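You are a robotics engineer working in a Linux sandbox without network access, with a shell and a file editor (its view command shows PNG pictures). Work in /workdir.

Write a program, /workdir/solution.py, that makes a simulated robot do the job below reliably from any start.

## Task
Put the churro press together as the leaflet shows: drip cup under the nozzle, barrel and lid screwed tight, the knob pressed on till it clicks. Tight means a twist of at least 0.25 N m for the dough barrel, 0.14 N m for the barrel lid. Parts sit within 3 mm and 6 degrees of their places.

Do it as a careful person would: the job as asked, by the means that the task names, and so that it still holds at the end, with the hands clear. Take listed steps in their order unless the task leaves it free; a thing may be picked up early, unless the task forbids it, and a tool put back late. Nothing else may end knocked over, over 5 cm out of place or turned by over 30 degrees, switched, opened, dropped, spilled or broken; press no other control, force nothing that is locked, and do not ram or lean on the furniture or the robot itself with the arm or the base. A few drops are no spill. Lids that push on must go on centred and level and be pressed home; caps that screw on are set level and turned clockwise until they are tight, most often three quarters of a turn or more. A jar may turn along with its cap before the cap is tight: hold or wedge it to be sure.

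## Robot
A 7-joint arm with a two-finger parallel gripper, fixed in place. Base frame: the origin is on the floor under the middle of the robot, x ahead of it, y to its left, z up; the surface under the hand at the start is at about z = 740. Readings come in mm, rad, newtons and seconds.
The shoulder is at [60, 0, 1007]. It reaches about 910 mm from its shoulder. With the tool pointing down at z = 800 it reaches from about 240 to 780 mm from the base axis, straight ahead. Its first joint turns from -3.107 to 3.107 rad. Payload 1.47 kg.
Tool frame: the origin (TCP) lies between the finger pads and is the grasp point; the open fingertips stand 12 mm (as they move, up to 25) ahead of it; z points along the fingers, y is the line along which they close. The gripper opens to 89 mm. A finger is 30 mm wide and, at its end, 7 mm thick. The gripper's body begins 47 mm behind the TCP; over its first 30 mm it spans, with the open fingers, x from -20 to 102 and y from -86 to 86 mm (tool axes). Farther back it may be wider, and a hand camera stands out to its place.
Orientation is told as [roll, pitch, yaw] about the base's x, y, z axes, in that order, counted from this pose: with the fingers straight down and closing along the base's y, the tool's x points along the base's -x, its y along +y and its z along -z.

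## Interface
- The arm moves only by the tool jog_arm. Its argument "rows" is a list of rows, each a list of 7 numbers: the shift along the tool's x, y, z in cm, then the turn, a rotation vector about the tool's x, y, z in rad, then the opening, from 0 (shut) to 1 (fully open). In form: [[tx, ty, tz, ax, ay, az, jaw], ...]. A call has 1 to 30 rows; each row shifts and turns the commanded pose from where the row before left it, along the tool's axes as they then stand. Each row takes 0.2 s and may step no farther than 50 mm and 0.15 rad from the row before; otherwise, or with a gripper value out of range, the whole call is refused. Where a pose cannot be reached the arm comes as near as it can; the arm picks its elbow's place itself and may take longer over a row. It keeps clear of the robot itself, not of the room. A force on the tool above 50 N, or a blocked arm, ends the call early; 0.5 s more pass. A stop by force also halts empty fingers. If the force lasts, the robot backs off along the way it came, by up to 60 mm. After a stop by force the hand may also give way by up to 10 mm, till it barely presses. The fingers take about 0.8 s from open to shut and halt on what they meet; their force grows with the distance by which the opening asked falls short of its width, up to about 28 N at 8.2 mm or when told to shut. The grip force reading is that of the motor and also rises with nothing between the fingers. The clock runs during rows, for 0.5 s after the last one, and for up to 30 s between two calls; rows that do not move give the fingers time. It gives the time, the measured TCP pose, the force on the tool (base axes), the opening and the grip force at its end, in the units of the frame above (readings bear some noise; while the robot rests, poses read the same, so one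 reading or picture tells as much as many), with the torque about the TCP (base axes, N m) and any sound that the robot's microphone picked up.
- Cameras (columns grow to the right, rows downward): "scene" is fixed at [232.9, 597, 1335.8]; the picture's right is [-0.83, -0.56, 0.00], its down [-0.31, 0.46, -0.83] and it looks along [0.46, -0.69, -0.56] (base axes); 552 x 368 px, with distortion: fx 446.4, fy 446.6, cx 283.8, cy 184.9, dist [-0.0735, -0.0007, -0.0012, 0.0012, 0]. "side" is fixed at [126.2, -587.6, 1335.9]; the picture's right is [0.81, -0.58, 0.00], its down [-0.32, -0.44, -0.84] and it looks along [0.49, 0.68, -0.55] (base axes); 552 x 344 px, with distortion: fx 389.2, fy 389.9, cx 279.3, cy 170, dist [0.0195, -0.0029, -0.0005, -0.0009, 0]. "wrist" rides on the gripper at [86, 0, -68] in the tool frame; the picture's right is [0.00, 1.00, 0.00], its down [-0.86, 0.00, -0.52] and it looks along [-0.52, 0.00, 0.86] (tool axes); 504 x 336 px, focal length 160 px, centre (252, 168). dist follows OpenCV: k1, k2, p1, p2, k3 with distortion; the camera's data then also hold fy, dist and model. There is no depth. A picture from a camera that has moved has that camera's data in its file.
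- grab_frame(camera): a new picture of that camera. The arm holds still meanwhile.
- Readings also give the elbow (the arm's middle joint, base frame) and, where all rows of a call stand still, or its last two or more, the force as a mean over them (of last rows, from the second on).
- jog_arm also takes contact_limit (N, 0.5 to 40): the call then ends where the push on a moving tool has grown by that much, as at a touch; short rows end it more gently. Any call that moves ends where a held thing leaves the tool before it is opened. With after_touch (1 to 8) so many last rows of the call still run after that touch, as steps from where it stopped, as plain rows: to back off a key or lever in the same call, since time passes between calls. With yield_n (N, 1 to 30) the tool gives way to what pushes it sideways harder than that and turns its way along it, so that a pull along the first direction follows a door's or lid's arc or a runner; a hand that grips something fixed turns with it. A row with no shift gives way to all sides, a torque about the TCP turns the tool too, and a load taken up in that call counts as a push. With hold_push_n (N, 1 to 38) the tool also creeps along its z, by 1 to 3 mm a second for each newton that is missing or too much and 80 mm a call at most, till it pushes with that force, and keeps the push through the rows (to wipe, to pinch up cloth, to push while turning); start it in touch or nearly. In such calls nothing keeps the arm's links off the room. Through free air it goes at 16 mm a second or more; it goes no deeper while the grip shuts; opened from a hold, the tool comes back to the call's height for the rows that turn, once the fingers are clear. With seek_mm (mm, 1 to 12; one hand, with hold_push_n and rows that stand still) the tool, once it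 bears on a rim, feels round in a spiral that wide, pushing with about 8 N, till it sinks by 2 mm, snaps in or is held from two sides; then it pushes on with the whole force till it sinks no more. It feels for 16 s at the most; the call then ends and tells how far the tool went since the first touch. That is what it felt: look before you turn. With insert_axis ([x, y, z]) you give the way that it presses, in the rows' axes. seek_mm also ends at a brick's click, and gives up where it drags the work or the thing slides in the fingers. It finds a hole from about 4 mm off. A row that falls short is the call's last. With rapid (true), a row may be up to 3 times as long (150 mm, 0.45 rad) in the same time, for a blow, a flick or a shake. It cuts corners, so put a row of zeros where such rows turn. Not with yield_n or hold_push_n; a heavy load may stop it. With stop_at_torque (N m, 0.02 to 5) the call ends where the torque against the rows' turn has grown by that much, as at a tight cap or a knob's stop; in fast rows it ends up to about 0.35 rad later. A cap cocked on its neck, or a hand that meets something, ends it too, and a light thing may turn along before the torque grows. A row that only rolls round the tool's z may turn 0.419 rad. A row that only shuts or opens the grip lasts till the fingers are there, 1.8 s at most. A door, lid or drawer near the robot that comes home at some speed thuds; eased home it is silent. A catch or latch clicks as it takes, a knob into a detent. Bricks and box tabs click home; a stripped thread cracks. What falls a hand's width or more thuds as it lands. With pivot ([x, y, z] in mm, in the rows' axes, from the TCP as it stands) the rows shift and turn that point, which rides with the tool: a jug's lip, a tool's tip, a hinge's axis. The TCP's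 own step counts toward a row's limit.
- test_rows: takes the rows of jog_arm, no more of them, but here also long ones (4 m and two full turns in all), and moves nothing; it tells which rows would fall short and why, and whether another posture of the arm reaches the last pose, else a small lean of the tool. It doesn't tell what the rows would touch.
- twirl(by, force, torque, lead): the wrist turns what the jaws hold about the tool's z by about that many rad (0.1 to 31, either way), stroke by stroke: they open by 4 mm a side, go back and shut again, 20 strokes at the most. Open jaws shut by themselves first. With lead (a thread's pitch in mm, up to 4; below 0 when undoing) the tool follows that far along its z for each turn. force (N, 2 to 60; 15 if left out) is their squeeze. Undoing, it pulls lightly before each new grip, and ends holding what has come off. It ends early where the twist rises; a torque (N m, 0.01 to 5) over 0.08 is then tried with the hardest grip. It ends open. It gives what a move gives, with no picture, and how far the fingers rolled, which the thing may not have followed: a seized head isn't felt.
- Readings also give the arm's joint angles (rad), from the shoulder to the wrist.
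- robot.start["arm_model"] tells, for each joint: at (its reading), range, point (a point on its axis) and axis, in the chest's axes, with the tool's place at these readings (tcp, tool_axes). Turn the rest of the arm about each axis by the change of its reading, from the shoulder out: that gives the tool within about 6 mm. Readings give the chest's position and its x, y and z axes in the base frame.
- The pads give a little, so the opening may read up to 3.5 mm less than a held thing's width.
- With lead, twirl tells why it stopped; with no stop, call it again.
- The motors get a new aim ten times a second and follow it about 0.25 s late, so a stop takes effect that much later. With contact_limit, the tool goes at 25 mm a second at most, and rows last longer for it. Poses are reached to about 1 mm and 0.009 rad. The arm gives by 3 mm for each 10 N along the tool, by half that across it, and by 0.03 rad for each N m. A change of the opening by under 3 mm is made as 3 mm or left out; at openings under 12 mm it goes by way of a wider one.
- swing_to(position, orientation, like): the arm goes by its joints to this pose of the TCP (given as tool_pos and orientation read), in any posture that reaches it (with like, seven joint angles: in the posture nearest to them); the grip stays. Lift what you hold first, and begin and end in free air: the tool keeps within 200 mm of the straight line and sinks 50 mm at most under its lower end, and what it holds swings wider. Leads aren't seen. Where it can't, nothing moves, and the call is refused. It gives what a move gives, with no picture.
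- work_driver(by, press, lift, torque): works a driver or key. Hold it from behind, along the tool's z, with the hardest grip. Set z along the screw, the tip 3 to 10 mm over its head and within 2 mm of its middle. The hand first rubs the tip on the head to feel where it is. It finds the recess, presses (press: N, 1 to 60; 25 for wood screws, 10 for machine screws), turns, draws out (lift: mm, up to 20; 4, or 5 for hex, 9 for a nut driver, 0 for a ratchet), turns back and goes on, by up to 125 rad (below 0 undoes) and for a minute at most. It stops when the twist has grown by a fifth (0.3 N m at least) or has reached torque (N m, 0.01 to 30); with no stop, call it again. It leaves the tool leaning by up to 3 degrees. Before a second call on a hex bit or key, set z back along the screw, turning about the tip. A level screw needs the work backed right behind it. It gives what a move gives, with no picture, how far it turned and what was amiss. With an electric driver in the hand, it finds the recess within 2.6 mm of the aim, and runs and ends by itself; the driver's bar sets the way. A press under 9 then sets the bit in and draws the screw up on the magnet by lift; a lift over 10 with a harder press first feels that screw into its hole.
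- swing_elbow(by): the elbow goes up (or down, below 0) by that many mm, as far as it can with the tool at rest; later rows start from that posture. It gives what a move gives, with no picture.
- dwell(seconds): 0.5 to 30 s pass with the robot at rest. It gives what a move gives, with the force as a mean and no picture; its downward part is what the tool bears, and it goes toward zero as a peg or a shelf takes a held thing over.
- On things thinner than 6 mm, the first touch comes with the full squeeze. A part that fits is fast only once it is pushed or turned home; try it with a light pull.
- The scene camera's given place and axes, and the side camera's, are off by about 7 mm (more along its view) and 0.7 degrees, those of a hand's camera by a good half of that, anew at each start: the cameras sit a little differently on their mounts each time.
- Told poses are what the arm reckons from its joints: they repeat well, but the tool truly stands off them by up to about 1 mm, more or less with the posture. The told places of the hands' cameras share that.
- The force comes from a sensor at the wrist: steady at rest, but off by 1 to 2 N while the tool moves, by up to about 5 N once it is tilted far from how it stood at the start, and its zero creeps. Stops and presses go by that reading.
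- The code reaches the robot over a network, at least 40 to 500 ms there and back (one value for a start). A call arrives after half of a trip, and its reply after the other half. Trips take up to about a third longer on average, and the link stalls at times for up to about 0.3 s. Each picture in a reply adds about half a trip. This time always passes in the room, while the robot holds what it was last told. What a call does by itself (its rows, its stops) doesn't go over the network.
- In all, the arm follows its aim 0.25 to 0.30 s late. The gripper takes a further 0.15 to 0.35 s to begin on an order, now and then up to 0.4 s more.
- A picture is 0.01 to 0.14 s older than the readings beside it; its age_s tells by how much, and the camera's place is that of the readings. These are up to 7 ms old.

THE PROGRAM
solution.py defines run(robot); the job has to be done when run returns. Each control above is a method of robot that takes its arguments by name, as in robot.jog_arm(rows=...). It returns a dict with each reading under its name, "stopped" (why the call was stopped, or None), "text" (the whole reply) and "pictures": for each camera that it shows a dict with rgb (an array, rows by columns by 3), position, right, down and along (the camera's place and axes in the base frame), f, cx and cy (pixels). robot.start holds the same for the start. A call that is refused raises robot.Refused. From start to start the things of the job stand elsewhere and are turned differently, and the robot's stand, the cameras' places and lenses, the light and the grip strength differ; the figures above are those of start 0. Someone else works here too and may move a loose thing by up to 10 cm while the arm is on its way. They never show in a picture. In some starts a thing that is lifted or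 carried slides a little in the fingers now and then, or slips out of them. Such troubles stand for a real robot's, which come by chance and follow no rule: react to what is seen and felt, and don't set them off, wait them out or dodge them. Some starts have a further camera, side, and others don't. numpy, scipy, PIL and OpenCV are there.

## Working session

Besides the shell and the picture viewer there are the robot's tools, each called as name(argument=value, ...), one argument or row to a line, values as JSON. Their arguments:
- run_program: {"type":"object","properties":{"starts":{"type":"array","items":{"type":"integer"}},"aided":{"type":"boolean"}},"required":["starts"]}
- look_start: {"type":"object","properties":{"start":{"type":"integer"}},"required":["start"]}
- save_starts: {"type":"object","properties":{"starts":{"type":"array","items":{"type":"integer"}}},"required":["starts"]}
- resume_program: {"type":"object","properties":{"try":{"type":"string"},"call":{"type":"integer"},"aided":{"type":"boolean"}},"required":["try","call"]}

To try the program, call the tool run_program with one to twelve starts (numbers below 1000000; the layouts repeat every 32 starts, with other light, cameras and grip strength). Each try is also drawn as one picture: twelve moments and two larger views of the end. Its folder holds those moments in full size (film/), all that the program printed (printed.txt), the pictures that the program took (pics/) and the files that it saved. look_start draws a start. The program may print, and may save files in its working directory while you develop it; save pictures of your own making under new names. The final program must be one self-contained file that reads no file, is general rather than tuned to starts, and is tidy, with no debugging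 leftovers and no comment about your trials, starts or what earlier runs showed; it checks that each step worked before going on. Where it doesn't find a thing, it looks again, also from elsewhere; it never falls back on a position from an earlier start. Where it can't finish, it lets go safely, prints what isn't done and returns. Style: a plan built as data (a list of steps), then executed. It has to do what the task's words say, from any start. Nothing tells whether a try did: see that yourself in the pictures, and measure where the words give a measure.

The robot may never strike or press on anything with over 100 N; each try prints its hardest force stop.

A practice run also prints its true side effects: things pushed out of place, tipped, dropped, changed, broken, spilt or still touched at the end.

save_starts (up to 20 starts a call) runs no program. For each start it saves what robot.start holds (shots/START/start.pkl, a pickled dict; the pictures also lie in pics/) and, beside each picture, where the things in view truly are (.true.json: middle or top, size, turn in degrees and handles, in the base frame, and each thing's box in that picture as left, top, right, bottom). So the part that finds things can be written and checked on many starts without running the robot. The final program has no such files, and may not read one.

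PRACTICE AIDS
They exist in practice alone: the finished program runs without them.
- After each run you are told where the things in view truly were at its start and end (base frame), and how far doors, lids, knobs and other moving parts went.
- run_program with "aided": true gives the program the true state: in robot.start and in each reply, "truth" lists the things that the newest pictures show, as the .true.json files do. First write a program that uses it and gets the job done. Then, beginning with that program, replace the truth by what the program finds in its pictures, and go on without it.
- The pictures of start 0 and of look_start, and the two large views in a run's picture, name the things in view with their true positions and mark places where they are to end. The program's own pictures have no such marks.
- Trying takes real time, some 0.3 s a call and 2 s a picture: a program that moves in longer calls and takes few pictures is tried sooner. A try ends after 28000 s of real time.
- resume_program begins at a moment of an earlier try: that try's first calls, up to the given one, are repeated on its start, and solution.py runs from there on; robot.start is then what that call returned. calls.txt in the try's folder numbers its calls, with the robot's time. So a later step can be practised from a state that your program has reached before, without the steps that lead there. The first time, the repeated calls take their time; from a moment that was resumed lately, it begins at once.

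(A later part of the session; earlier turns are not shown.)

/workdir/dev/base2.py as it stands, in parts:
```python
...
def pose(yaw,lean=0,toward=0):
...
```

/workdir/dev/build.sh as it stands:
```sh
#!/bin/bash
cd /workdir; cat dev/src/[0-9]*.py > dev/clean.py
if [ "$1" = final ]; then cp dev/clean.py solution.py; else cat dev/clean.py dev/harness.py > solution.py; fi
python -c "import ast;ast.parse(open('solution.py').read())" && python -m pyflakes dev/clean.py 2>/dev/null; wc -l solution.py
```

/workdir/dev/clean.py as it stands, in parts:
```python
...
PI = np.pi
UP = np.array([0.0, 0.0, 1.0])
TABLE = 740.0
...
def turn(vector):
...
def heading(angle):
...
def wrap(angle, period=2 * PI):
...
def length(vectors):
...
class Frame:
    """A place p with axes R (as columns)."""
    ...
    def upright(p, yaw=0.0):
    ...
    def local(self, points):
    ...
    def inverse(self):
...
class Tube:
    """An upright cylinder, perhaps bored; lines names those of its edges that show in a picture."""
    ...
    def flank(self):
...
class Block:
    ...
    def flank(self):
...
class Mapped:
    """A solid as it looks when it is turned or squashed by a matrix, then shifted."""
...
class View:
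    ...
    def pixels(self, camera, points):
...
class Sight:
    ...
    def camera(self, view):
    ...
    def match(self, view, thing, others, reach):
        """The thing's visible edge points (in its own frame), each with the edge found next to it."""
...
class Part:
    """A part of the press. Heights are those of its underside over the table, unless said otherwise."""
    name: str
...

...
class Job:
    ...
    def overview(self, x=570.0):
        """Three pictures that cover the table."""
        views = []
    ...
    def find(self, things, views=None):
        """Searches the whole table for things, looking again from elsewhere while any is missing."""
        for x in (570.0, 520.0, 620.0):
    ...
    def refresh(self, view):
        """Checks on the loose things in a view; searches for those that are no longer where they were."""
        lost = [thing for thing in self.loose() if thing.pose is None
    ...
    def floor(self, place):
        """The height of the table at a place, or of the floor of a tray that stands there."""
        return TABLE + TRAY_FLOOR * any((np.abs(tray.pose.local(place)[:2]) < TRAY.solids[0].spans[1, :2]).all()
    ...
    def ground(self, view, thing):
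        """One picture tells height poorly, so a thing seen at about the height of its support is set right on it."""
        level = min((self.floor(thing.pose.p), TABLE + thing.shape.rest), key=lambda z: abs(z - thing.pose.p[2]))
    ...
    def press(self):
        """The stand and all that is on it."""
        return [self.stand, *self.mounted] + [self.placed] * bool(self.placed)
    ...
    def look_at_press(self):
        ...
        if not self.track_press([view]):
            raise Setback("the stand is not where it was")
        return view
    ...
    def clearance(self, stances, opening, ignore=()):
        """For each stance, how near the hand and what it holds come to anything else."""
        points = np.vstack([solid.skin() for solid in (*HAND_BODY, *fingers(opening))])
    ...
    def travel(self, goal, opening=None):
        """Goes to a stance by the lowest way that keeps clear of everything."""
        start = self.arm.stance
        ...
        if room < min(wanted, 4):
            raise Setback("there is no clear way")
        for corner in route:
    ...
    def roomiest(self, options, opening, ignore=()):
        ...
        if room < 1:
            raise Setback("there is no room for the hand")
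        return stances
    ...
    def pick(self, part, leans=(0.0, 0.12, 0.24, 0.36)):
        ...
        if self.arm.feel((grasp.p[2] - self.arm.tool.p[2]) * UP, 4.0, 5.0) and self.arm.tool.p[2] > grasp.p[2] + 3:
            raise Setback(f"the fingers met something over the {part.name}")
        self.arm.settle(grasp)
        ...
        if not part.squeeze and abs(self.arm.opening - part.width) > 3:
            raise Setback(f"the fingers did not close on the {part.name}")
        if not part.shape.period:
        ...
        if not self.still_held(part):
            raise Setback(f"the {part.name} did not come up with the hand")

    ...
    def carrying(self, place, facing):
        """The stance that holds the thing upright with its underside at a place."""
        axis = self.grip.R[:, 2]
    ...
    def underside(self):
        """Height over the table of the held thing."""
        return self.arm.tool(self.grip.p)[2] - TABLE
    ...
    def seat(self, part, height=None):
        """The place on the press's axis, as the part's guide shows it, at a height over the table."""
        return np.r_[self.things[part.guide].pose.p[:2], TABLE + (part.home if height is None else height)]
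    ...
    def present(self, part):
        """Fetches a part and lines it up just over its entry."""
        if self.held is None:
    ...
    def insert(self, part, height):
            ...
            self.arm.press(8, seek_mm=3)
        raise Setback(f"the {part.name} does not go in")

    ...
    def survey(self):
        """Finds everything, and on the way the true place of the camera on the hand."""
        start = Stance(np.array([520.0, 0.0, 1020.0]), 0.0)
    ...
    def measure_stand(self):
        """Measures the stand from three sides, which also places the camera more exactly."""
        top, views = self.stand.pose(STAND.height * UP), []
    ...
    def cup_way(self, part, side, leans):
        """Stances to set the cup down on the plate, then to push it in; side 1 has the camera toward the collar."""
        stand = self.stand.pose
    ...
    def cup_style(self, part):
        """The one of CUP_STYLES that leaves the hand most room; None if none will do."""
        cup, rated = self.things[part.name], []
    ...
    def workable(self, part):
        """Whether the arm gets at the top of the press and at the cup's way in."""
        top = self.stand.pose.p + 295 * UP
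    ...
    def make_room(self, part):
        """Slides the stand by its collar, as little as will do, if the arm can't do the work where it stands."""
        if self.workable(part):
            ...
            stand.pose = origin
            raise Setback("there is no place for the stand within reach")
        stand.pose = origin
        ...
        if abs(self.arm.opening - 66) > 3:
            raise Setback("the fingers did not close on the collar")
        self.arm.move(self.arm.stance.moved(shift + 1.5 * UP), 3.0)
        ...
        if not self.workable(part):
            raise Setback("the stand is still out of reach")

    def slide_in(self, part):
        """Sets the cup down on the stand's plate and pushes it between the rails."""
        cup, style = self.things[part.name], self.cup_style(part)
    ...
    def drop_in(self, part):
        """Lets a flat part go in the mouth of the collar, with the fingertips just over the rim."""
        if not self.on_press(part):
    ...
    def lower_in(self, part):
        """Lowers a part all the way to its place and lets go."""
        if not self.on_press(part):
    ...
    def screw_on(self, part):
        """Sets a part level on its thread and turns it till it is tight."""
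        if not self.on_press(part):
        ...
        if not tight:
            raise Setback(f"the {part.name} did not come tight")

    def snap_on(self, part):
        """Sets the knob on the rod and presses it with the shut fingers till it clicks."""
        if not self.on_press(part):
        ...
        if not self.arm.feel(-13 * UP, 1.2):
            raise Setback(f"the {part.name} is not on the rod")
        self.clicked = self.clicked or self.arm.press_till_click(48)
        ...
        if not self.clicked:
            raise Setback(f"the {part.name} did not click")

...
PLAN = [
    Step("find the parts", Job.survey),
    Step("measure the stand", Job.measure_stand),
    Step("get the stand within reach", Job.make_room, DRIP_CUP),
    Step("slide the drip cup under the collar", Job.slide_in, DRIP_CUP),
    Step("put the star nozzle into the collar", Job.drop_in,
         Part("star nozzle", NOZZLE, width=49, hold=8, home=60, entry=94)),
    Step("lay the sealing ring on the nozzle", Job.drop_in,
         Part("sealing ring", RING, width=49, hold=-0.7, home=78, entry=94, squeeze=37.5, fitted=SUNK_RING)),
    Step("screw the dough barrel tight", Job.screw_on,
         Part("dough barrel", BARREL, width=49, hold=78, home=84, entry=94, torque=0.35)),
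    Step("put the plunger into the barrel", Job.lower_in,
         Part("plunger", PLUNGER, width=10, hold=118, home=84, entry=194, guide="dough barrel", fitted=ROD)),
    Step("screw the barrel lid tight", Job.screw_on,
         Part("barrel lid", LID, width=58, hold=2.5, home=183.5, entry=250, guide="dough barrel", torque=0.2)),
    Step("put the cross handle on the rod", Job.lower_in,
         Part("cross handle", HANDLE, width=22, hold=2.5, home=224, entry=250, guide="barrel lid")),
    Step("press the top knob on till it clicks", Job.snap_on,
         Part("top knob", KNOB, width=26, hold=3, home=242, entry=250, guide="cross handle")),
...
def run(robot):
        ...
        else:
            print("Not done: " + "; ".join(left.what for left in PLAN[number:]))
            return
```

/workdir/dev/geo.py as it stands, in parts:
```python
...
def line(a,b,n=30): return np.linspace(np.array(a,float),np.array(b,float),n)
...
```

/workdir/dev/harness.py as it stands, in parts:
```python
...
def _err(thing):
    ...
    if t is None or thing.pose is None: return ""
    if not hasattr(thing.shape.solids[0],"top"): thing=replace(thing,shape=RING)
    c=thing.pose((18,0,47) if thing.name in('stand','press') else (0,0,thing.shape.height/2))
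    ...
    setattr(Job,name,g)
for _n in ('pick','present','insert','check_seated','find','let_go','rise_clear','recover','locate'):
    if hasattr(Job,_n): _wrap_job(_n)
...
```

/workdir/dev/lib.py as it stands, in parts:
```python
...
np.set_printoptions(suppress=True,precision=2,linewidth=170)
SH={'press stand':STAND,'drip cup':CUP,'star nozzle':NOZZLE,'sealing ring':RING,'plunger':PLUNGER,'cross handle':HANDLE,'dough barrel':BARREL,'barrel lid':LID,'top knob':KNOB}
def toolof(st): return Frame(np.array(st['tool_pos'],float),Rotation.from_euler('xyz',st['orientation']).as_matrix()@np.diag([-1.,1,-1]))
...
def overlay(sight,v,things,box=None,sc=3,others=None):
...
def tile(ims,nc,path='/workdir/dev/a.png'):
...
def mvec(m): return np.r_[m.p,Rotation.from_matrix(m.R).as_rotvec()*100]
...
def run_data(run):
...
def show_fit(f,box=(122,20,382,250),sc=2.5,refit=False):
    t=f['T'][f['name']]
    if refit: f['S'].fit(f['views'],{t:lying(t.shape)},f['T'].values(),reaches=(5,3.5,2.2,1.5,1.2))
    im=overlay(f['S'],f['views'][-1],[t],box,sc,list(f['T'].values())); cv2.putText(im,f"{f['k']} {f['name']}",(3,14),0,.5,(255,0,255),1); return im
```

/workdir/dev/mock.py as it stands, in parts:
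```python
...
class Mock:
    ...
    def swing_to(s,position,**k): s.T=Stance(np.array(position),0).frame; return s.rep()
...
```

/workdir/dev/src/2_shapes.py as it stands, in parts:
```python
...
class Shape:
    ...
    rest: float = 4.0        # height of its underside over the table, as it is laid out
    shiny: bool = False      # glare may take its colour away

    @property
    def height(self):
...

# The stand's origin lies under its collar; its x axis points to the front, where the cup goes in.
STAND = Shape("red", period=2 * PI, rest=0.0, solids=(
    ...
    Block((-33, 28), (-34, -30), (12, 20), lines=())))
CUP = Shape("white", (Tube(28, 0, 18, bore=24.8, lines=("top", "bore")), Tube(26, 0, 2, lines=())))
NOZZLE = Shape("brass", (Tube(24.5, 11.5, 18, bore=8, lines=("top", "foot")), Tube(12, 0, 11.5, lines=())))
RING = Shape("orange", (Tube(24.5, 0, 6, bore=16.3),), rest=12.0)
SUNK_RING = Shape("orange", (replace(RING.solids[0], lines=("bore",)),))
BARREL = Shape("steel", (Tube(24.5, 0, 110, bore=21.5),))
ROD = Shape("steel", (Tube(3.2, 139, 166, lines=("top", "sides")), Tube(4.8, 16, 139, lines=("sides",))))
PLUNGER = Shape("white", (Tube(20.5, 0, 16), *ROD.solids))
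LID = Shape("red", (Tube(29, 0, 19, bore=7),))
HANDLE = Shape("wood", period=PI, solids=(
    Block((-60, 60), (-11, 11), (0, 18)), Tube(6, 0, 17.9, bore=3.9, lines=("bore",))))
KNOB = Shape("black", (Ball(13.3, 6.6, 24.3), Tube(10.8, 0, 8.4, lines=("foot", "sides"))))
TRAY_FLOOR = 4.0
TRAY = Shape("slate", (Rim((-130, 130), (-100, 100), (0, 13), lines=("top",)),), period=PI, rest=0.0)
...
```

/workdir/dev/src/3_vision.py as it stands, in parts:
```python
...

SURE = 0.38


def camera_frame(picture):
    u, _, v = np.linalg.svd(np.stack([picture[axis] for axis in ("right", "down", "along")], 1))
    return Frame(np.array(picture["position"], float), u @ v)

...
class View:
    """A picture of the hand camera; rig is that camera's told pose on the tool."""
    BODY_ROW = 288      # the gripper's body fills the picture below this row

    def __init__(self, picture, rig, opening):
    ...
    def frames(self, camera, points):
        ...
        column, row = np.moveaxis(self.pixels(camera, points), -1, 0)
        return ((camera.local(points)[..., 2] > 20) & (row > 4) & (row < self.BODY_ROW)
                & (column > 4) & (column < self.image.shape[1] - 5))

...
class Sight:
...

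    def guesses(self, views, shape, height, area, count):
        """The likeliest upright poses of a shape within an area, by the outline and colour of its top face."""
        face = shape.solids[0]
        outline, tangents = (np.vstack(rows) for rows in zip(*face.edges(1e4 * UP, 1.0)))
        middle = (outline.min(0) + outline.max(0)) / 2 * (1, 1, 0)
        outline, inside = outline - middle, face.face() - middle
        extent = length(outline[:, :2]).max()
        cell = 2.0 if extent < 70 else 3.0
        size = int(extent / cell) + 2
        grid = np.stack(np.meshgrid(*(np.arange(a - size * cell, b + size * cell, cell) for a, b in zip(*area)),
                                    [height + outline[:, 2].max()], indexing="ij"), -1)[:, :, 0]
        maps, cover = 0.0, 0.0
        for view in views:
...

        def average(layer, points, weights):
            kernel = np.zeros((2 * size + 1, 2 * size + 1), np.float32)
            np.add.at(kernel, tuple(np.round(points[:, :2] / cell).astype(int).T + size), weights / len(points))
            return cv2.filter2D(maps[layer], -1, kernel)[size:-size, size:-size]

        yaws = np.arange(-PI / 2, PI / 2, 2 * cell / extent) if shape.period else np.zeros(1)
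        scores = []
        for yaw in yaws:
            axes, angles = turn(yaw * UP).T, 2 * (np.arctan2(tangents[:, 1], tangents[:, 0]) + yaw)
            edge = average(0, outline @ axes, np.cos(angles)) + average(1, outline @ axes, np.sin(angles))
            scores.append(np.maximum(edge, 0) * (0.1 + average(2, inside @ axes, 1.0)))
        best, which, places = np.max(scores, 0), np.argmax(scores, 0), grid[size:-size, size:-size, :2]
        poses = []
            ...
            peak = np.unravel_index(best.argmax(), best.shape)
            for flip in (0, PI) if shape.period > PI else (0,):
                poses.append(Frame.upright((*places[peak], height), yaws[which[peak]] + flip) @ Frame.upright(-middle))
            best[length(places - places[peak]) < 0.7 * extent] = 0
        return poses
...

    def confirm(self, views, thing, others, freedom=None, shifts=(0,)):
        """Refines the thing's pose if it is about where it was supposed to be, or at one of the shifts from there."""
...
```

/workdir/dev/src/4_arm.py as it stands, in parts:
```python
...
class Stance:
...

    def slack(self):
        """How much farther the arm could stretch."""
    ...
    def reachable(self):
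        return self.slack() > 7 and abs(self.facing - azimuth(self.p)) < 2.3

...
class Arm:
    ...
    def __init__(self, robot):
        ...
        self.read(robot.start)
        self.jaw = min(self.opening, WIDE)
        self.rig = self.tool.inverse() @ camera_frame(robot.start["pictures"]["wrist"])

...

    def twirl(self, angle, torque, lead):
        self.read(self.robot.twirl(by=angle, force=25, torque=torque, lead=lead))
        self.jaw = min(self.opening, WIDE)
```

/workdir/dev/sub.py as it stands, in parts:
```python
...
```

View /workdir/dev/a.png

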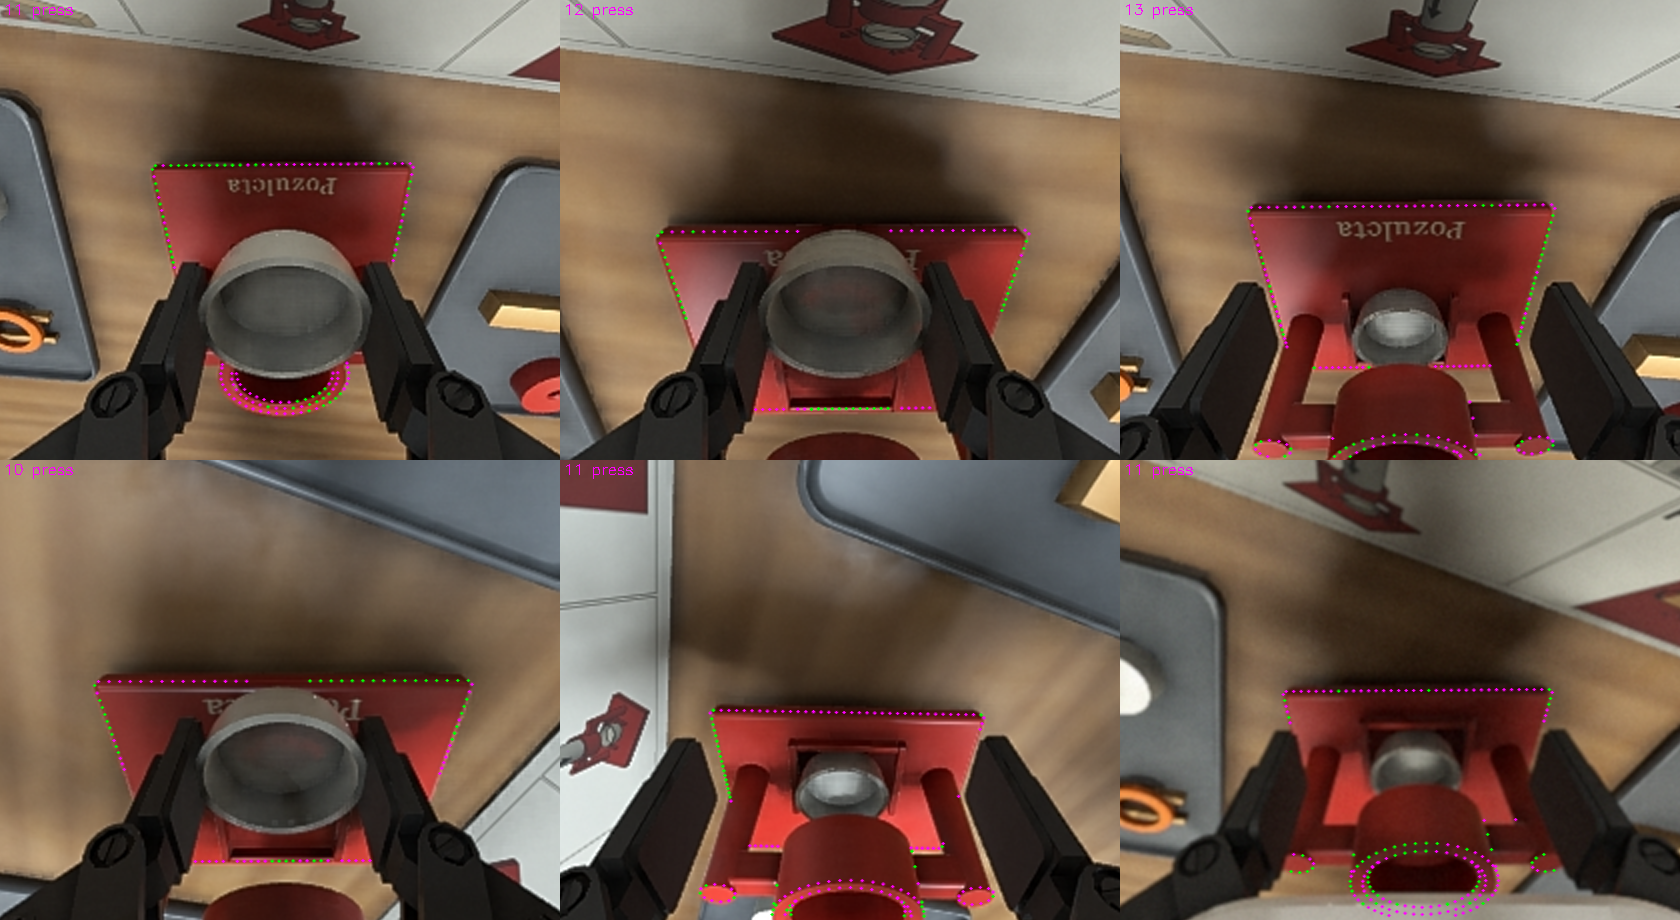

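```bash
cd /workdir; sed -n '/== pick plunger/,/== recover/p' runs/028_start20/log.txt | cut -c1-200 | grep -v PIC | sed 's/0\.[0-9][0-9]\/0\.[0-9][0-9] 0\.[0-9][0-9]\/0\.[0-9][0-9] 0\.[0-9][0-9]\/0\.[0-9][0-9] \[/[/' | grep -v "jog_[0-9]*  t" | head -24;  cat > /tmp/k.py <<'E'
exec(open('dev/lib.py').read())
ims=[]
V,F=run_data('028_start20')
print(mvec(F[-1]['S'].mount))
fs=[f for f in F if f['name']=='plunger' and f['T']['plunger'].pose.p[2]>760][:4]
for f in fs:
    v=f['views'][-1]; ims.append(overlay(f['S'],v,[f['T']['plunger'],f['T']['dough barrel']],(182,60,322,290),3,list(f['T'].values())))
tile(ims,4)
E
python /tmp/k.py
```

```text
== pick plunger
     confirm plunger ok 0.57/0.51 [706.3 261.  742.8] y0.0 tilt0.0 d[-0.1  0.4 -0.5] err[-0.7  0.  -1.2] true[707.0, 261.0, 827.0] y-89 tilt0
     confirm plunger ok 0.59/0.47 [706.1 261.1 742.5] y0.0 tilt0.0 d[-0.2  0.1 -0.3] err[-0.9  0.1 -1.5] true[707.0, 261.0, 827.0] y-89 tilt0
#131 jog_16 {'contact_limit': 5.0} t256.4 [703.5, 259.9, 888.0] [-0.002, 0.115, -2.758] F[-0.5, -0.5, 0.0] o31.9 g0.1  
     confirm plunger ok 0.64/0.65 0.64/0.65 [704.9 261.3 769.9] y22.1 tilt0.6 d[ 0.8  0.3 -0.2] err[-0.3 -0.2 -0.1] true[706.0, 262.0, 853.0] y-89 tilt0
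     confirm plunger ok 0.63/0.60 0.66/0.60 [677.3  80.4 959.2] y7.2 tilt0.3 d[0.3 0.1 0.3] err[-0.2  0.4  0.2] true[677.0, 80.0, 1042.0] y-103 tilt1
     confirm press ok 0.41/0.58 [696.6  81.2 739. ] y-162.2 tilt0.0 d[-3.1  0.  -1. ] err[-4.6 -0.3 -1. ] true[684.0, 76.0, 787.0] y-72 tilt0
     confirm dough barrel ok 0.45/0.44 [695.9  82.3 824. ] y7.0 tilt0.0 d[-0.8  0.5 -0. ] err[-4.1  1.3 -0. ] true[700.0, 81.0, 879.0] y-152 tilt0
     confirm plunger ok 0.68/0.67 0.67/0.67 [696.4  81.2 940.6] y7.2 tilt0.4 d[-0.   0.  -0.3] err[-0.1  0.5 -0.4] true[697.0, 81.0, 1024.0] y-103 tilt0
== insert plunger
#145 jog_8 {'contact_limit': 4.0} t274.1 [691.9, 81.4, 1077.8] [0.0, 0.122, -3.018] F[-0.2, -0.2, 0.6] o10.1 g27.7 stopped in row 7: the force on the tool changed by as much as was asked; the commande
     confirm plunger ok 0.72/0.72 0.66/0.77 [695.7  81.8 934.6] y7.2 tilt0.4 d[0.4 0.1 0.2] err[0.2 0.1 0.6] true[696.0, 82.0, 1017.0] y-103 tilt0
#147 jog_5 {'hold_push_n': 8, 'seek_mm': 3} t291.8 [690.3, 82.8, 1077.2] [0.002, 0.134, -3.024] F[0.38, -0.29, 6.95] o9.7 g28.3  ['the tool went since the first touch: [-1.5, 1.3, -0.3]']
#148 jog_5 {'contact_limit': 4.0} t293.4 [690.3, 83.7, 1077.3] [0.005, 0.134, -3.018] F[-0.3, -0.4, 0.4] o9.7 g27.6 stopped in row 5: the force on the tool changed by as much as was asked; the command
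     confirm plunger ok 0.63/0.67 0.62/0.78 [697.5  83.8 934.8] y7.2 tilt1.2 d[1.6 0.2 0.7] err[0.9 0.3 0.8] true[695.0, 84.0, 1017.0] y-98 tilt1
#150 jog_5 {'hold_push_n': 8, 'seek_mm': 3} t311.0 [687.8, 82.3, 1077.0] [-0.005, 0.136, -3.02] F[0.53, -0.78, 6.88] o9.7 g28.6  ['the tool went since the first touch: [-2.0, -1.7, -0.3]']
#151 jog_5 {'contact_limit': 4.0} t312.7 [686.8, 82.2, 1077.3] [-0.005, 0.135, -3.018] F[-0.7, 0.1, 0.4] o9.7 g27.6 stopped in row 5: the force on the tool changed by as much as was asked; the command
     confirm plunger ok 0.65/0.75 0.68/0.77 [693.6  83.2 933.5] y7.1 tilt1.0 d[-1.1 -0.1  0. ] err[ 0.1 -0.  -0.5] true[692.0, 83.0, 1017.0] y-96 tilt1
#153 jog_5 {'hold_push_n': 8, 'seek_mm': 3} t330.3 [684.4, 79.7, 1076.5] [-0.005, 0.142, -3.021] F[0.42, -0.26, 6.97] o9.7 g27.4  ['the tool went since the first touch: [-2.3, -1.6, -0.4]']
!!!! SETBACK the plunger does not go in
== recover plunger
[ -6.54   1.93 -13.85  -0.14  -0.25   0.43]
```

View /workdir/dev/a.png

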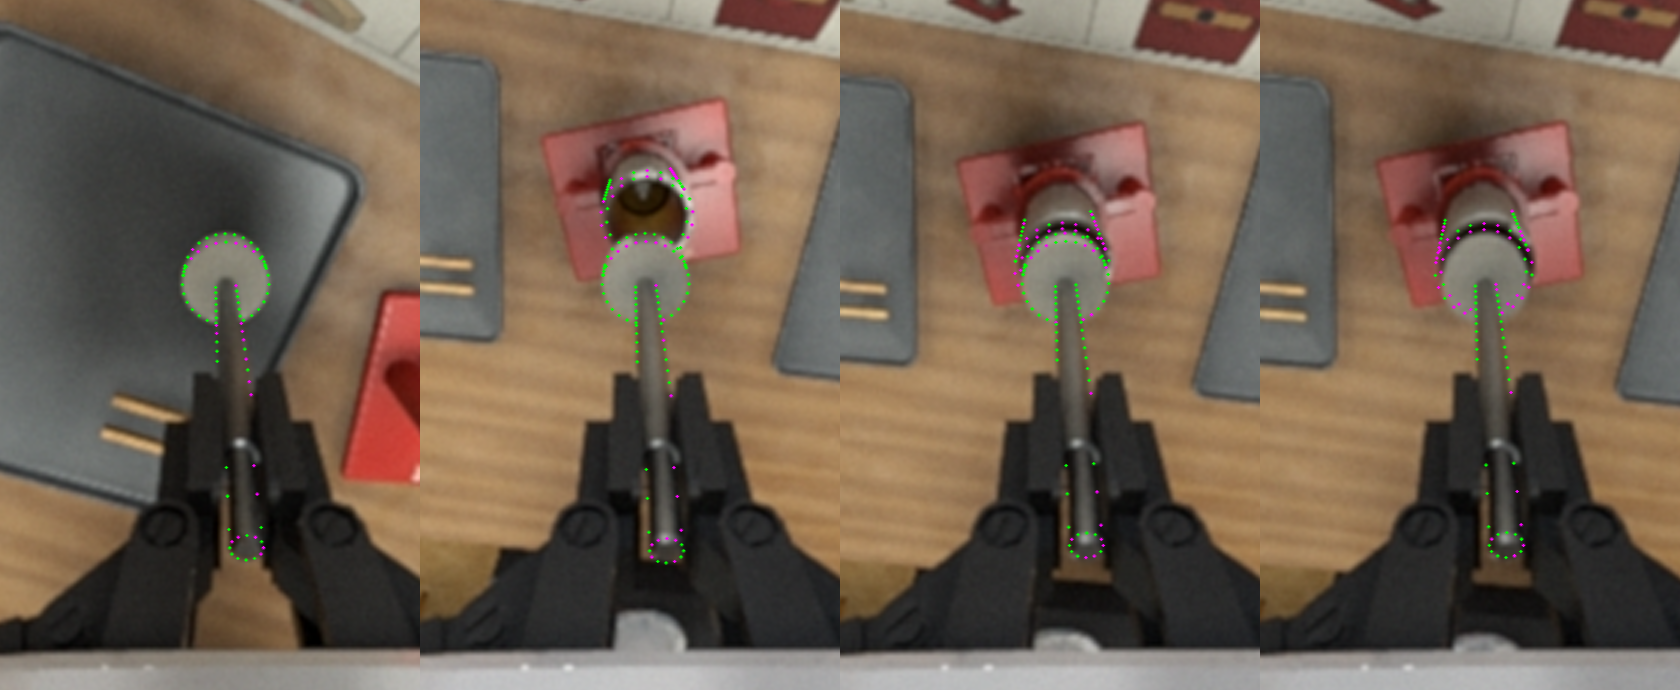

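```bash
cd /workdir; cat > /tmp/k.py <<'E'
import re,glob,numpy as np
np.set_printoptions(precision=1,suppress=True)
G={'star nozzle':'press','dough barrel':'press','plunger':'dough barrel','barrel lid':'dough barrel','cross handle':'barrel lid','top knob':'cross handle'}
for part,g in G.items():
  out=[]
  for d in sorted(glob.glob('runs/02[678]*')):
    L=open(d+'/log.txt').read().split('\n'); mode=None; close=far=held=None
    for l in L:
        if l.startswith('=='):
            if mode==f'== pick {part}' and close is not None and far is not None: out.append((*(close-held),*(far-held))); break
            mode=l.strip()
        m=re.match(r'\s+confirm (.*?) ok .* err\[(.*?)\]',l)
        if m:
            e=np.array(m[2].split(),float)[:2]
            if m[1]==g and (mode.startswith('== check') or mode.startswith('== find')): close=e
            elif m[1]==g and mode==f'== pick {part}': far=e
            elif m[1]==part: held=e
  o=np.array(out); print(f'{part:13} close',np.hypot(o[:,0],o[:,1]),'far',np.hypot(o[:,2],o[:,3]),'avg',np.hypot(o[:,0]+o[:,2],o[:,1]+o[:,3]).mean().round(1)/2)
E
python /tmp/k.py
```

```text
star nozzle   close [1.3 0.9 1.1 0.8 0.9 2.1 1.  1.  0.6 2.9 4.6 2.8] far [0.8 0.6 0.8 0.4 0.9 0.4 0.3 0.4 0.3 0.4 0.4 1.6] avg 1.05
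dough barrel  close [0.6 0.6 1.4 0.7 1.9 0.4 0.6] far [1.  0.8 1.2 0.6 1.9 0.5 0.6] avg 0.9
plunger       close [0.6 0.4 1.1 2.1 1.6 1.1 0.5] far [1.4 0.1 1.9 2.6 1.5 1.1 4.1] avg 1.4
barrel lid    close [0.4 0.3 0.8 0.1 0.5 0.8] far [0.5 0.4 0.8 0.3 0.6 1.1] avg 0.55
cross handle  close [0.2 0.4 1.3 1.2 1.1] far [0.4 1.  0.8 0.8 0.6] avg 0.7
top knob      close [4.4 1.6 1.6 1.6 1.9 0.2] far [4.6 1.8 1.8 1.2 2.2 0.3] avg 1.95
```

```bash
cd /workdir; cp -r dev/src dev/src_028; cat > /tmp/k.py <<'E'
exec(open('dev/lib.py').read())
for run in ('028_start20','028_start7','028_start14','027_start0','027_start3','027_start5'):
    V,F=run_data(run); S=F[-1]['S']; im=np.median([v.image for v in V[:12]],0)[230:330,235:270].mean(1); sd=np.std([v.image for v in V[:12]],0)[230:330,235:270].mean((1,2))
    g=length(np.diff(im,axis=0)); v=V[0]
    print(run,230+g.argmax(),[round(v.pixels(S.camera(v),v.tool((x,0,z)))[1]) for x,z in((21,-47),(24,-47),(27,-47),(35,-52))],mvec(S.mount)[:3])
E
python /tmp/k.py
```

```text
028_start20 281 [281, 277, 273, 277] [ -6.54   1.93 -13.85]
028_start7 306 [312, 308, 303, 316] [-0.04  2.07  2.52]
028_start14 302 [305, 301, 298, 307] [ 1.75 -1.5  -2.89]
027_start0 314 [318, 314, 310, 325] [-1.29 -0.44  3.41]
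027_start3 298 [304, 299, 295, 305] [0.43 2.06 0.01]
027_start5 324 [328, 324, 320, 338] [-5.08 -0.04  6.59]
```

```bash
cd /workdir; cat > /tmp/e.py <<'E'
exec(open('dev/sub.py').read())
# ---- shapes
sub('s','bore=16.3),), rest=12.0)','bore=16.7),), rest=12.0)')
sub('s','''    shiny: bool = False      # glare may take its colour away
''','''    shiny: bool = False      # glare may take its colour away
    falls: tuple = ()        # the turns from upright, as rotation vectors, with which it may come to rest after a fall
''')
sub('s','''# The stand's origin''','''ON_SIDE, ON_HEAD = (0, PI / 2, 0), (0, PI, 0)
# The stand's origin''')
sub('s','''Tube(26, 0, 2, lines=())))''','''Tube(26, 0, 2, lines=())),
            falls=(ON_HEAD,))''')
sub('s','''Tube(12, 0, 11.5, lines=())))''','''Tube(12, 0, 11.5, lines=())),
               falls=((0, 0.75, 0), ON_HEAD))''')
sub('s','''(Tube(24.5, 0, 110, bore=21.5),))''','''(Tube(24.5, 0, 110, bore=21.5),), falls=(ON_SIDE,))''')
sub('s','''*ROD.solids))''','''*ROD.solids), falls=((0, 1.69, 0),))''')
sub('s','''(Tube(29, 0, 19, bore=7),))''','''(Tube(29, 0, 19, bore=7),), falls=(ON_HEAD,))''')
sub('s','''HANDLE = Shape("wood", period=PI, solids=(''','''HANDLE = Shape("wood", period=PI, falls=((PI / 2, 0, 0),), solids=(''')
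sub('s','''lines=("foot", "sides"))))
''','''lines=("foot", "sides"))), falls=((0, 1.43, 0),))
''')
# ---- vision
sub('v','''    BODY_ROW = 288      # the gripper's body fills the picture below this row
''','''    PALM = (30, 0, -47)     # the gripper's body fills the picture below this point of the tool frame
''')
sub('v','''        return ((camera.local(points)[..., 2] > 20) & (row > 4) & (row < self.BODY_ROW)
''','''        return ((camera.local(points)[..., 2] > 20) & (row > 4) & (row < self.pixels(camera, self.tool(self.PALM))[1])
''')
sub('v','''SURE = 0.38
''','''SURE = 0.38
# How a thing may be off its supposed pose, as rows for Sight.fit.
ON_LEVEL = np.diag([5, 5, 0, 0, 0, 5])
RESTING = np.diag([5, 5, 1.5, 0, 0, 5])
ANYHOW = np.diag([5, 5, 4, 8, 8, 8])
''')
sub('v','''    def guesses(self, views, shape, height, area, count):
        """The likeliest upright poses of a shape within an area, by the outline and colour of its top face."""
        face = shape.solids[0]
        outline, tangents = (np.vstack(rows) for rows in zip(*face.edges(1e4 * UP, 1.0)))
        middle = (outline.min(0) + outline.max(0)) / 2 * (1, 1, 0)
        outline, inside = outline - middle, face.face() - middle
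        extent = length(outline[:, :2]).max()
        cell = 2.0 if extent < 70 else 3.0
        size = int(extent / cell) + 2
        grid = np.stack(np.meshgrid(*(np.arange(a - size * cell, b + size * cell, cell) for a, b in zip(*area)),
                                    [height + outline[:, 2].max()], indexing="ij"), -1)[:, :, 0]
''','''    def guesses(self, views, shape, height, area, count, fall=(0, 0, 0)):
        """The likeliest poses of a shape that rests at a height within an area, by its outline and colour from above."""
        lie, aslant = turn(fall), abs(np.sin(length(fall))) > 0.1
        solids = [Mapped(solid, lie) for solid in shape.solids[:None if aslant else 1]]
        lines = [line for solid in solids for line in solid.edges(1e4 * UP, 1.0) if len(line[0]) > 1]
        outline, tangents = (np.vstack(rows) for rows in zip(*lines))
        shares = np.concatenate([length(np.gradient(points[:, :2], axis=0)).clip(0, 8) for points, _ in lines])
        middle = np.r_[(outline.min(0) + outline.max(0))[:2] / 2, (shape.skin() @ lie.T)[:, 2].min()]
        outline, inside = outline - middle, (solids[0].flank() if aslant else solids[0].face()) - middle
        extent = length(outline[:, :2]).max()
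        cell = 2.0 if extent < 70 else 3.0
        size = int(extent / cell) + 2
        level = height + (outline[:, 2].mean() if aslant else outline[:, 2].max())
        grid = np.stack(np.meshgrid(*(np.arange(a - size * cell, b + size * cell, cell) for a, b in zip(*area)),
                                    [level], indexing="ij"), -1)[:, :, 0]
''')
sub('v','''weights / len(points))''','''weights)''')
sub('v','''        yaws = np.arange(-PI / 2, PI / 2, 2 * cell / extent) if shape.period else np.zeros(1)
        scores = []
''','''        span = PI if aslant else PI / 2
        yaws = np.arange(-span, span, 2 * cell / extent) if aslant or shape.period else np.zeros(1)
        scores, shares = [], shares / shares.sum()
''')
sub('v','''            edge = average(0, outline @ axes, np.cos(angles)) + average(1, outline @ axes, np.sin(angles))
            scores.append(np.maximum(edge, 0) * (0.1 + average(2, inside @ axes, 1.0)))
''','''            edge = sum(average(k, outline @ axes, shares * wave(angles)) for k, wave in enumerate((np.cos, np.sin)))
            scores.append(np.maximum(edge, 0) * (0.1 + average(2, inside @ axes, 1 / len(inside))))
''')
sub('v','''            for flip in (0, PI) if shape.period > PI else (0,):
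                poses.append(Frame.upright((*places[peak], height), yaws[which[peak]] + flip) @ Frame.upright(-middle))
''','''            for flip in (0, PI) if shape.period > PI else (0,):
                poses.append(Frame.upright((*places[peak], height), yaws[which[peak]] + flip) @ Frame(-middle, lie))
''')
s=open('dev/src/3_vision.py').read()
s=s[:s.index('    def confirm(self')]+'''    def confirm(self, views, thing, others, freedom=RESTING, shifts=(0,)):
        """Refines the thing's pose if it is about where it was supposed to be, or at one of the shifts from there."""
        poses = [Frame(thing.pose.p + shift, thing.pose.R) for shift in shifts]
        return self.choose(views, thing, others, poses, freedom, (5, 3.5, 2.2, 1.5, 1.2))

    def search(self, views, thing, others, area, fallen=False):
        """Looks for the thing anywhere in the area, clear of the others; with fallen also for one that is not upright."""
        poses = self.guesses(views, thing.shape, TABLE + thing.shape.rest, area, 5)
        for fall in thing.shape.falls if fallen else ():
            poses += self.guesses(views, thing.shape, TABLE + TRAY_FLOOR / 2, area, 4, fall)
        poses = [pose for pose in poses if not any(other.covers(pose.p) for other in others if other is not thing)]
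        freedom = ANYHOW if fallen else np.diag([5, 5, 5, 0, 0, 5])
        return self.choose(views, thing, others, poses, freedom, (5, 5, 3.5, 2.2, 1.5))
'''
open('dev/src/3_vision.py','w').write(s)
sub('a','''        return self.slack() > 7 and abs(''','''        return 7 < self.slack() < 330 and abs(''')
sub('a','''        self.jaw = min(self.opening, WIDE)
        self.rig''','''        self.jaw = min(self.opening, WIDE)
        self.rig''')
E
python /tmp/e.py
cat > dev/src/5_job.py <<'E'


# ------------------------------------------------------------------ what is where

@dataclass(frozen=True)
class Part:
    """A part of the press."""
    name: str
    shape: Shape
    width: float            # where it is gripped
    hold: float             # height of the fingertips over its underside
    waist: float            # height over its underside at which it is gripped when it has fallen over
    home: float             # height of its underside over the table, in the finished press
    entry: float            # the same, where it begins to meet what it goes into or over
    guide: str = "stand"    # the thing that it is lined up with
    squeeze: float = 0.0    # the opening asked for when gripping
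    torque: float = 0.0     # N m, for a part that is screwed on
    fitted: Shape = None    # how it looks in the press, if some of it is hidden there


WORK_AREA = ((380, -560), (860, 560))
MOUNT_DOUBT = np.diag([2, 2, 2, 1, 1, 0.5])


def around(point, radius):
    return point[:2] - radius, point[:2] + radius


def top_of(things):
    return max(thing.pose(thing.shape.skin())[:, 2].max() for thing in things)


class Scene:
    """What is known of the things on the table, and how the hand gets about among them to look."""

    def __init__(self, robot, parts):
        self.arm, self.sight = Arm(robot), Sight()
        self.stand = Thing("stand", STAND)
        self.things = {part.name: Thing(part.name, part.shape) for part in parts} | {"stand": self.stand}
        self.trays, self.leaflet = [], None
        self.measured = False   # whether the stand was measured from close by since it last moved
        self.mounted = []       # the things that were seen in their places on the stand
        self.placed = None      # the thing that was put there last, till it is seen in its place
        self.held = None        # the thing in the fingers...
        self.grip = None        # ...and its pose in the tool frame
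        self.clicked = False    # whether the knob was heard to snap home

    def known(self):
        return [thing for thing in self.things.values() if thing.pose is not None]

    def obstacles(self):
        return self.known() + self.trays + [self.leaflet] * bool(self.leaflet)

    def press(self):
        """The stand and all that is on it."""
        return [self.stand, *self.mounted] + [self.placed] * bool(self.placed)

    def loose(self):
        return [thing for thing in self.things.values() if thing not in (self.held, *self.press())]

    def floor(self, place):
        """The height of the table at a place, or of the floor of a tray that stands there."""
        size = TRAY.solids[0].spans[1, :2]
        return TABLE + TRAY_FLOOR * any((np.abs(tray.pose.local(place)[:2]) < size).all() for tray in self.trays)

    # ---- keeping clear

    def outline(self, opening):
        """Points all over the hand, in the tool frame."""
        return np.vstack([solid.skin() for solid in (*HAND_BODY, *fingers(opening))])

    def clearance(self, stances, opening, ignore=()):
        """For each stance, how near the hand and what it holds come to anything else."""
        points = self.outline(opening)
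        if self.held:
            points = np.vstack([points, self.grip(self.held.shape.skin())])
        cloud = np.stack([stance.frame(points) for stance in stances])
        gaps = np.full(cloud.shape[:2], 40.0)
        for thing in self.obstacles():
            if thing is not self.held and thing not in ignore:
                skin = thing.pose(thing.shape.skin())
                near = ((cloud > skin.min(0) - 40) & (cloud < skin.max(0) + 40)).all(-1)
                gaps[near] = np.minimum(gaps[near], thing.distance(cloud[near]))
        return gaps.min(1)

    def roomiest(self, options, opening, ignore=(), facing=0.0):
        """Of lists of stances, a reachable one that leaves most room, leaning little and facing outward if it can."""
        rated = []
        for stances in options:
            if all(stance.reachable() for stance in stances):
                room, first = self.clearance(stances, opening, ignore).min(), stances[0]
                awkward = 3 * abs(first.facing - azimuth(first.p) - facing) + 30 * abs(first.lean)
                rated.append((min(room, 22) - awkward - 50 * (room < 1), room, stances))
        _, room, stances = max(rated, key=lambda entry: entry[0], default=(0, 0, None))
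        if room < 1:
            raise Setback("there is no room for the hand")
        return stances

    def routes(self, start, goal):
        """Ways from one stance to another, as lists of corners, the lowest first."""
        lowest = max(start.p[2], goal.p[2])
        if not self.held and length((goal.p - start.p)[:2]) > 70:
            # Things may have been moved, so the empty hand keeps above all of them.
            lowest = max(lowest, TABLE + PLUNGER.height + 40, *(top_of([thing]) + 40 for thing in self.known()))
        if lowest == max(start.p[2], goal.p[2]) and (self.held or length((goal.p - start.p)[:2]) <= 70) \
                or min(start.p[2], goal.p[2]) > lowest - 5:
            yield [goal]
        for height, inward in product(np.arange(lowest, max(lowest + 1, 1150), 25), (0, 80)):
            over = [end.moved((height - end.p[2]) * UP).drawn_in() for end in (start, goal)]
            middle = over[0].toward(over[1], 0.5)
            yield [over[0], *[middle.moved(-inward * heading(azimuth(middle.p)))] * bool(inward), over[1], goal]

    def travel(self, goal, opening=None):
        """Goes to a stance by the lowest way that keeps clear of everything."""
        start = self.arm.stance
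        widest = max(self.arm.opening, opening or 0)
        wanted = min(18, *self.clearance([start, goal], widest)) - 2
        room, route = -np.inf, None
        for corners in self.routes(start, goal):
            path = [stance for a, b in zip([start] + corners, corners) for stance in a.path(b, 14)]
            if min(stance.slack() for stance in path) > min(4, start.slack() - 1):
                gap = self.clearance(path, widest).min()
                if gap > room + 1 or gap >= wanted:
                    room, route = gap, corners
                if gap >= wanted:
                    break
        if room < min(wanted, 4):
            raise Setback("there is no clear way")
        for corner in route:
            if corner is goal and opening:
                self.arm.jaw = opening
            if corner is goal or len(self.arm.stance.path(corner, 3)) > 1:
                self.arm.move(corner, 30.0 if self.held else 45.0)

    def rise(self, by):
        self.arm.move(self.arm.stance.moved(by * UP).drawn_in(), 12.0)

    # ---- looking

    def look(self):
        view = self.arm.look()
        if self.held:
            self.held.pose = view.tool @ self.grip
        return view

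    def overview(self, x=570.0):
        """Three pictures that cover the table."""
        views = []
        for y in sorted((-190.0, 0.0, 190.0), reverse=self.arm.tool.p[1] > 0):
            self.travel(Stance(np.array([x, y, 985.0]), 0.0, 0.34), WIDE)
            views.append(self.look())
        return views

    def find(self, things, views=None, fallen=False):
        """Searches the whole table for things, looking again from elsewhere while any is missing."""
        for x in (570.0, 480.0, 620.0):
            views = views or self.overview(x)
            self.trays = [Thing("tray", TRAY, pose) for pose in self.sight.guesses(views, TRAY, TABLE, WORK_AREA, 2)]
            for thing in things:
                thing.pose = None
            things = [thing for thing in things if not self.sight.search(views, thing, self.known(), WORK_AREA, fallen)]
            if not things:
                return
            views, fallen = None, True

    def refresh(self, view):
        """Checks on the loose things in a view; searches for those that are no longer where they were."""
        lost = [thing for thing in self.loose() if thing.pose is not None
                and self.in_plain_view(view, thing) and not self.sight.confirm([view], thing, self.known())]
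        if lost:
            self.find(lost)

    def in_plain_view(self, view, thing):
        points = thing.pose(thing.shape.solids[0].face())
        near = length(thing.pose.p - view.told.p) < 360
        return near and self.sight.visible(view, thing, points, self.known()).mean() > 0.7

    def ground(self, view, thing):
        """One picture tells height poorly, so a thing seen at about the height of its support is set right on it."""
        bottom = thing.pose(thing.shape.skin())[:, 2].min()
        gap = min((self.floor(thing.pose.p) - bottom, TABLE + thing.shape.rest - bottom), key=abs)
        if abs(gap) < 3:
            thing.pose = Frame(thing.pose.p + gap * UP, thing.pose.R)
            self.sight.fit([view], {thing: ON_LEVEL}, self.known())

    def track_press(self, views, close=False):
        """Checks that the stand is where it was, as one body with its parts; only close views refine its pose."""
        before, solids = self.stand.pose, STAND.solids
        for thing in self.mounted:
            seat = before.inverse() @ thing.pose
            solids += tuple(Mapped(solid, seat.R, seat.p) for solid in thing.shape.solids)
        body = Thing("press", replace(STAND, solids=solids, shiny=True), before)
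        others = [thing for thing in self.known() if thing not in (self.stand, *self.mounted)]
        if not (self.sight.confirm(views, body, others) or self.sight.search(views, body, others, around(before.p, 130))):
            if self.sight.support(views, body, others) > 0.25 and self.measured:
                return
            self.measured = False
            raise Setback("the stand is not where it was")
        moved = length((body.pose.p - before.p)[:2]) > 9 or abs(wrap(body.pose.yaw - before.yaw)) > 0.07
        if moved or close:
            self.shift_press(Frame.upright((*body.pose.p[:2], TABLE), body.pose.yaw))
        if moved:
            self.measured = False
            raise Setback("the stand has moved")

    def shift_press(self, pose):
        change = pose @ self.stand.pose.inverse()
        for thing in self.press():
            thing.pose = change @ thing.pose


# ------------------------------------------------------------------ picking up and putting down

LEANS = (0.0, 0.12, 0.24, 0.36, 0.5)


class Handling(Scene):
    """Takes things in the fingers and lets go of them."""

    def grasps(self, part, leans):
        """The ways to take an upright part from above: for each, the stances at the grasp and over it."""
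        thing = self.things[part.name]
        facings = azimuth(thing.pose.p) + np.arange(-2.2, 2.21, 0.2)
        if part.shape.period:
            facings = thing.pose.yaw + PI * np.arange(-2, 3)
        elif part.shape is RING and abs(thing.pose.p[2] - TABLE - RING.rest) < 4:
            # It lies on two blocks that run across its tray; the fingertips pass outside them.
            tray = min(self.trays, key=lambda tray: length(tray.pose.p - thing.pose.p))
            facings = tray.pose.yaw + PI / 2 + PI * np.arange(-2, 2)
        for facing, lean in product(facings, leans):
            tips = thing.pose.p + (part.hold + 15 * np.sin(abs(lean))) * UP
            grasp = Stance.putting((0, 0, fingertip(part.squeeze or part.width)), tips, facing, lean)
            yield [grasp, grasp.moved((part.shape.height - part.hold + 14) * UP)]

    def take(self, part, grasps):
        """Goes to a part, looking on the way, and grips it by the best of the ways that grasps() gives."""
        thing, opening = self.things[part.name], part.width + 22
        for _ in range(4):
            grasp, hover = self.roomiest(grasps(), opening, [thing])
            if self.arm.tool.p[2] > 900 or length(self.arm.tool.p - hover.p) > 60:
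                self.travel(replace(hover, lean=min(abs(hover.lean), 0.3)).moved(max(0, 945 - hover.p[2]) * UP).drawn_in(), opening)
                before = thing.pose
                self.refresh(self.look())
                if thing.pose is None or abs(thing.pose.tilt - before.tilt) > 0.1:
                    break
                grasp, hover = self.roomiest(grasps(), opening, [thing])
            self.travel(hover, opening)
            before, view = thing.pose, self.look()
            if not self.sight.confirm([view], thing, self.known()):
                self.rise(70)
            elif length(thing.pose.p - before.p) < 6:
                self.ground(view, thing)
                change = thing.pose @ before.inverse()
                return self.clasp(part, Stance(change(grasp.p), grasp.facing + change.yaw, grasp.lean))
        raise Setback(f"the {part.name} is not where it was seen")

    def clasp(self, part, grasp):
        """Goes down round a part, grips it and lifts it a little."""
        thing = self.things[part.name]
        self.arm.settle(grasp.moved((self.arm.tool.p[2] - grasp.p[2]) * UP))
        if self.arm.feel((grasp.p[2] - self.arm.tool.p[2]) * UP, 4.0, 5.0) and self.arm.tool.p[2] > grasp.p[2] + 3:
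            raise Setback(f"the fingers met something over the {part.name}")
        self.arm.settle(grasp)
        self.arm.grip(part.squeeze)
        if not part.squeeze and not self.spans(part):
            raise Setback(f"the fingers did not close on the {part.name}")
        if not part.shape.period and thing.pose.tilt < 0.1:
            thing.pose = Frame.upright(thing.pose.p, grasp.facing)
        self.held, grip = thing, self.arm.tool.inverse() @ thing.pose
        self.grip = Frame(grip.p * (1, 0, 1), grip.R) if thing.pose.tilt < 0.1 else grip
        self.rise(25)
        if not self.still_held(part):
            raise Setback(f"the {part.name} did not come up with the hand")

    def pick(self, part, leans=LEANS):
        """Takes a part upright in the fingers, wherever it is."""
        thing = self.things[part.name]
        if thing.pose is None:
            self.find([thing], fallen=True)
        for _ in range(4):
            if thing.pose is None:
                raise Setback(f"the {part.name} is not found")
            if thing.pose.tilt < 0.15:
                thing.pose = Frame.upright(thing.pose.p, thing.pose.yaw)
                return self.take(part, lambda: self.grasps(part, leans))
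            self.turn_up(part)
        raise Setback(f"the {part.name} does not stay upright")

    def spans(self, part):
        """Whether the shut fingers stand as far apart as the part is wide."""
        return -5 < self.arm.opening - part.width < 3

    def still_held(self, part):
        """Whether the fingers have the part: by a picture, or else by their opening unless they squash it."""
        return self.measure_grip(self.look()) or not part.squeeze and self.spans(part)

    def measure_grip(self, view):
        """Finds how the held thing lies between the pads, where it may have slid down or swung; False if it isn't seen."""
        x, y, z = view.tool.R.T
        pads = view.tool((0, 0, fingertip(self.arm.opening) - 5))
        nothing = np.zeros(3)
        swing = np.r_[np.cross(y, self.held.pose.p - pads) / 100, y]
        steady = np.array([np.r_[3 * np.cross(UP, y), nothing], np.r_[0.3 * y, nothing], np.zeros(6),
                           np.r_[nothing, 0.1 * x], 3 * swing, np.r_[nothing, 0.3 * z]])
        sliding = steady + np.diag([0, 0, 2, 0, 0, 0])
        seen = replace(self.held)
        if seen.shape is RING:
            narrowing = np.diag([1, (self.arm.opening - 1.5) / (2 * RING.solids[0].radius), 1])
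            seen.shape = replace(RING, solids=(Mapped(RING.solids[0], narrowing),))
        others = [thing for thing in self.known() if thing is not self.held]
        if not self.sight.confirm([view], seen, others, sliding, [-slid * UP for slid in (0, 3, 6, 10, 14)]):
            return False
        if seen.pose.p[2] > self.held.pose.p[2] - 1.8:
            # It has not slid, and its height is better known from the pick than from one picture.
            seen.pose = Frame(np.r_[seen.pose.p[:2], self.held.pose.p[2]], seen.pose.R)
            self.sight.fit([view], {seen: steady}, others)
        self.held.pose, self.grip = seen.pose, view.tool.inverse() @ seen.pose
        return True

    def carrying(self, place, facing):
        """The stance that holds the thing upright with its underside at a place."""
        axis = self.grip.R[:, 2]
        return Stance.putting(self.grip.p, place, facing, np.arctan2(axis[0], -axis[2]))

    def underside(self):
        """Height over the table of the held thing."""
        return self.arm.tool(self.grip.p)[2] - TABLE

    def let_go(self, by=12.0):
        self.held.pose, self.held = self.arm.tool @ self.grip, None
        self.arm.grip(self.arm.opening + by)

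    def put_down(self, lean):
        """Sets the held thing on a free spot of the table, with the hand at a lean."""
        skin = self.grip(self.held.shape.skin())
        spots = [np.array([x, y, TABLE]) for x in (470.0, 430.0) for y in np.arange(-300, 301, 100)]
        spots = [spot for spot in spots if min(thing.distance(spot) for thing in self.obstacles() if thing is not self.held) > 55]
        options = []
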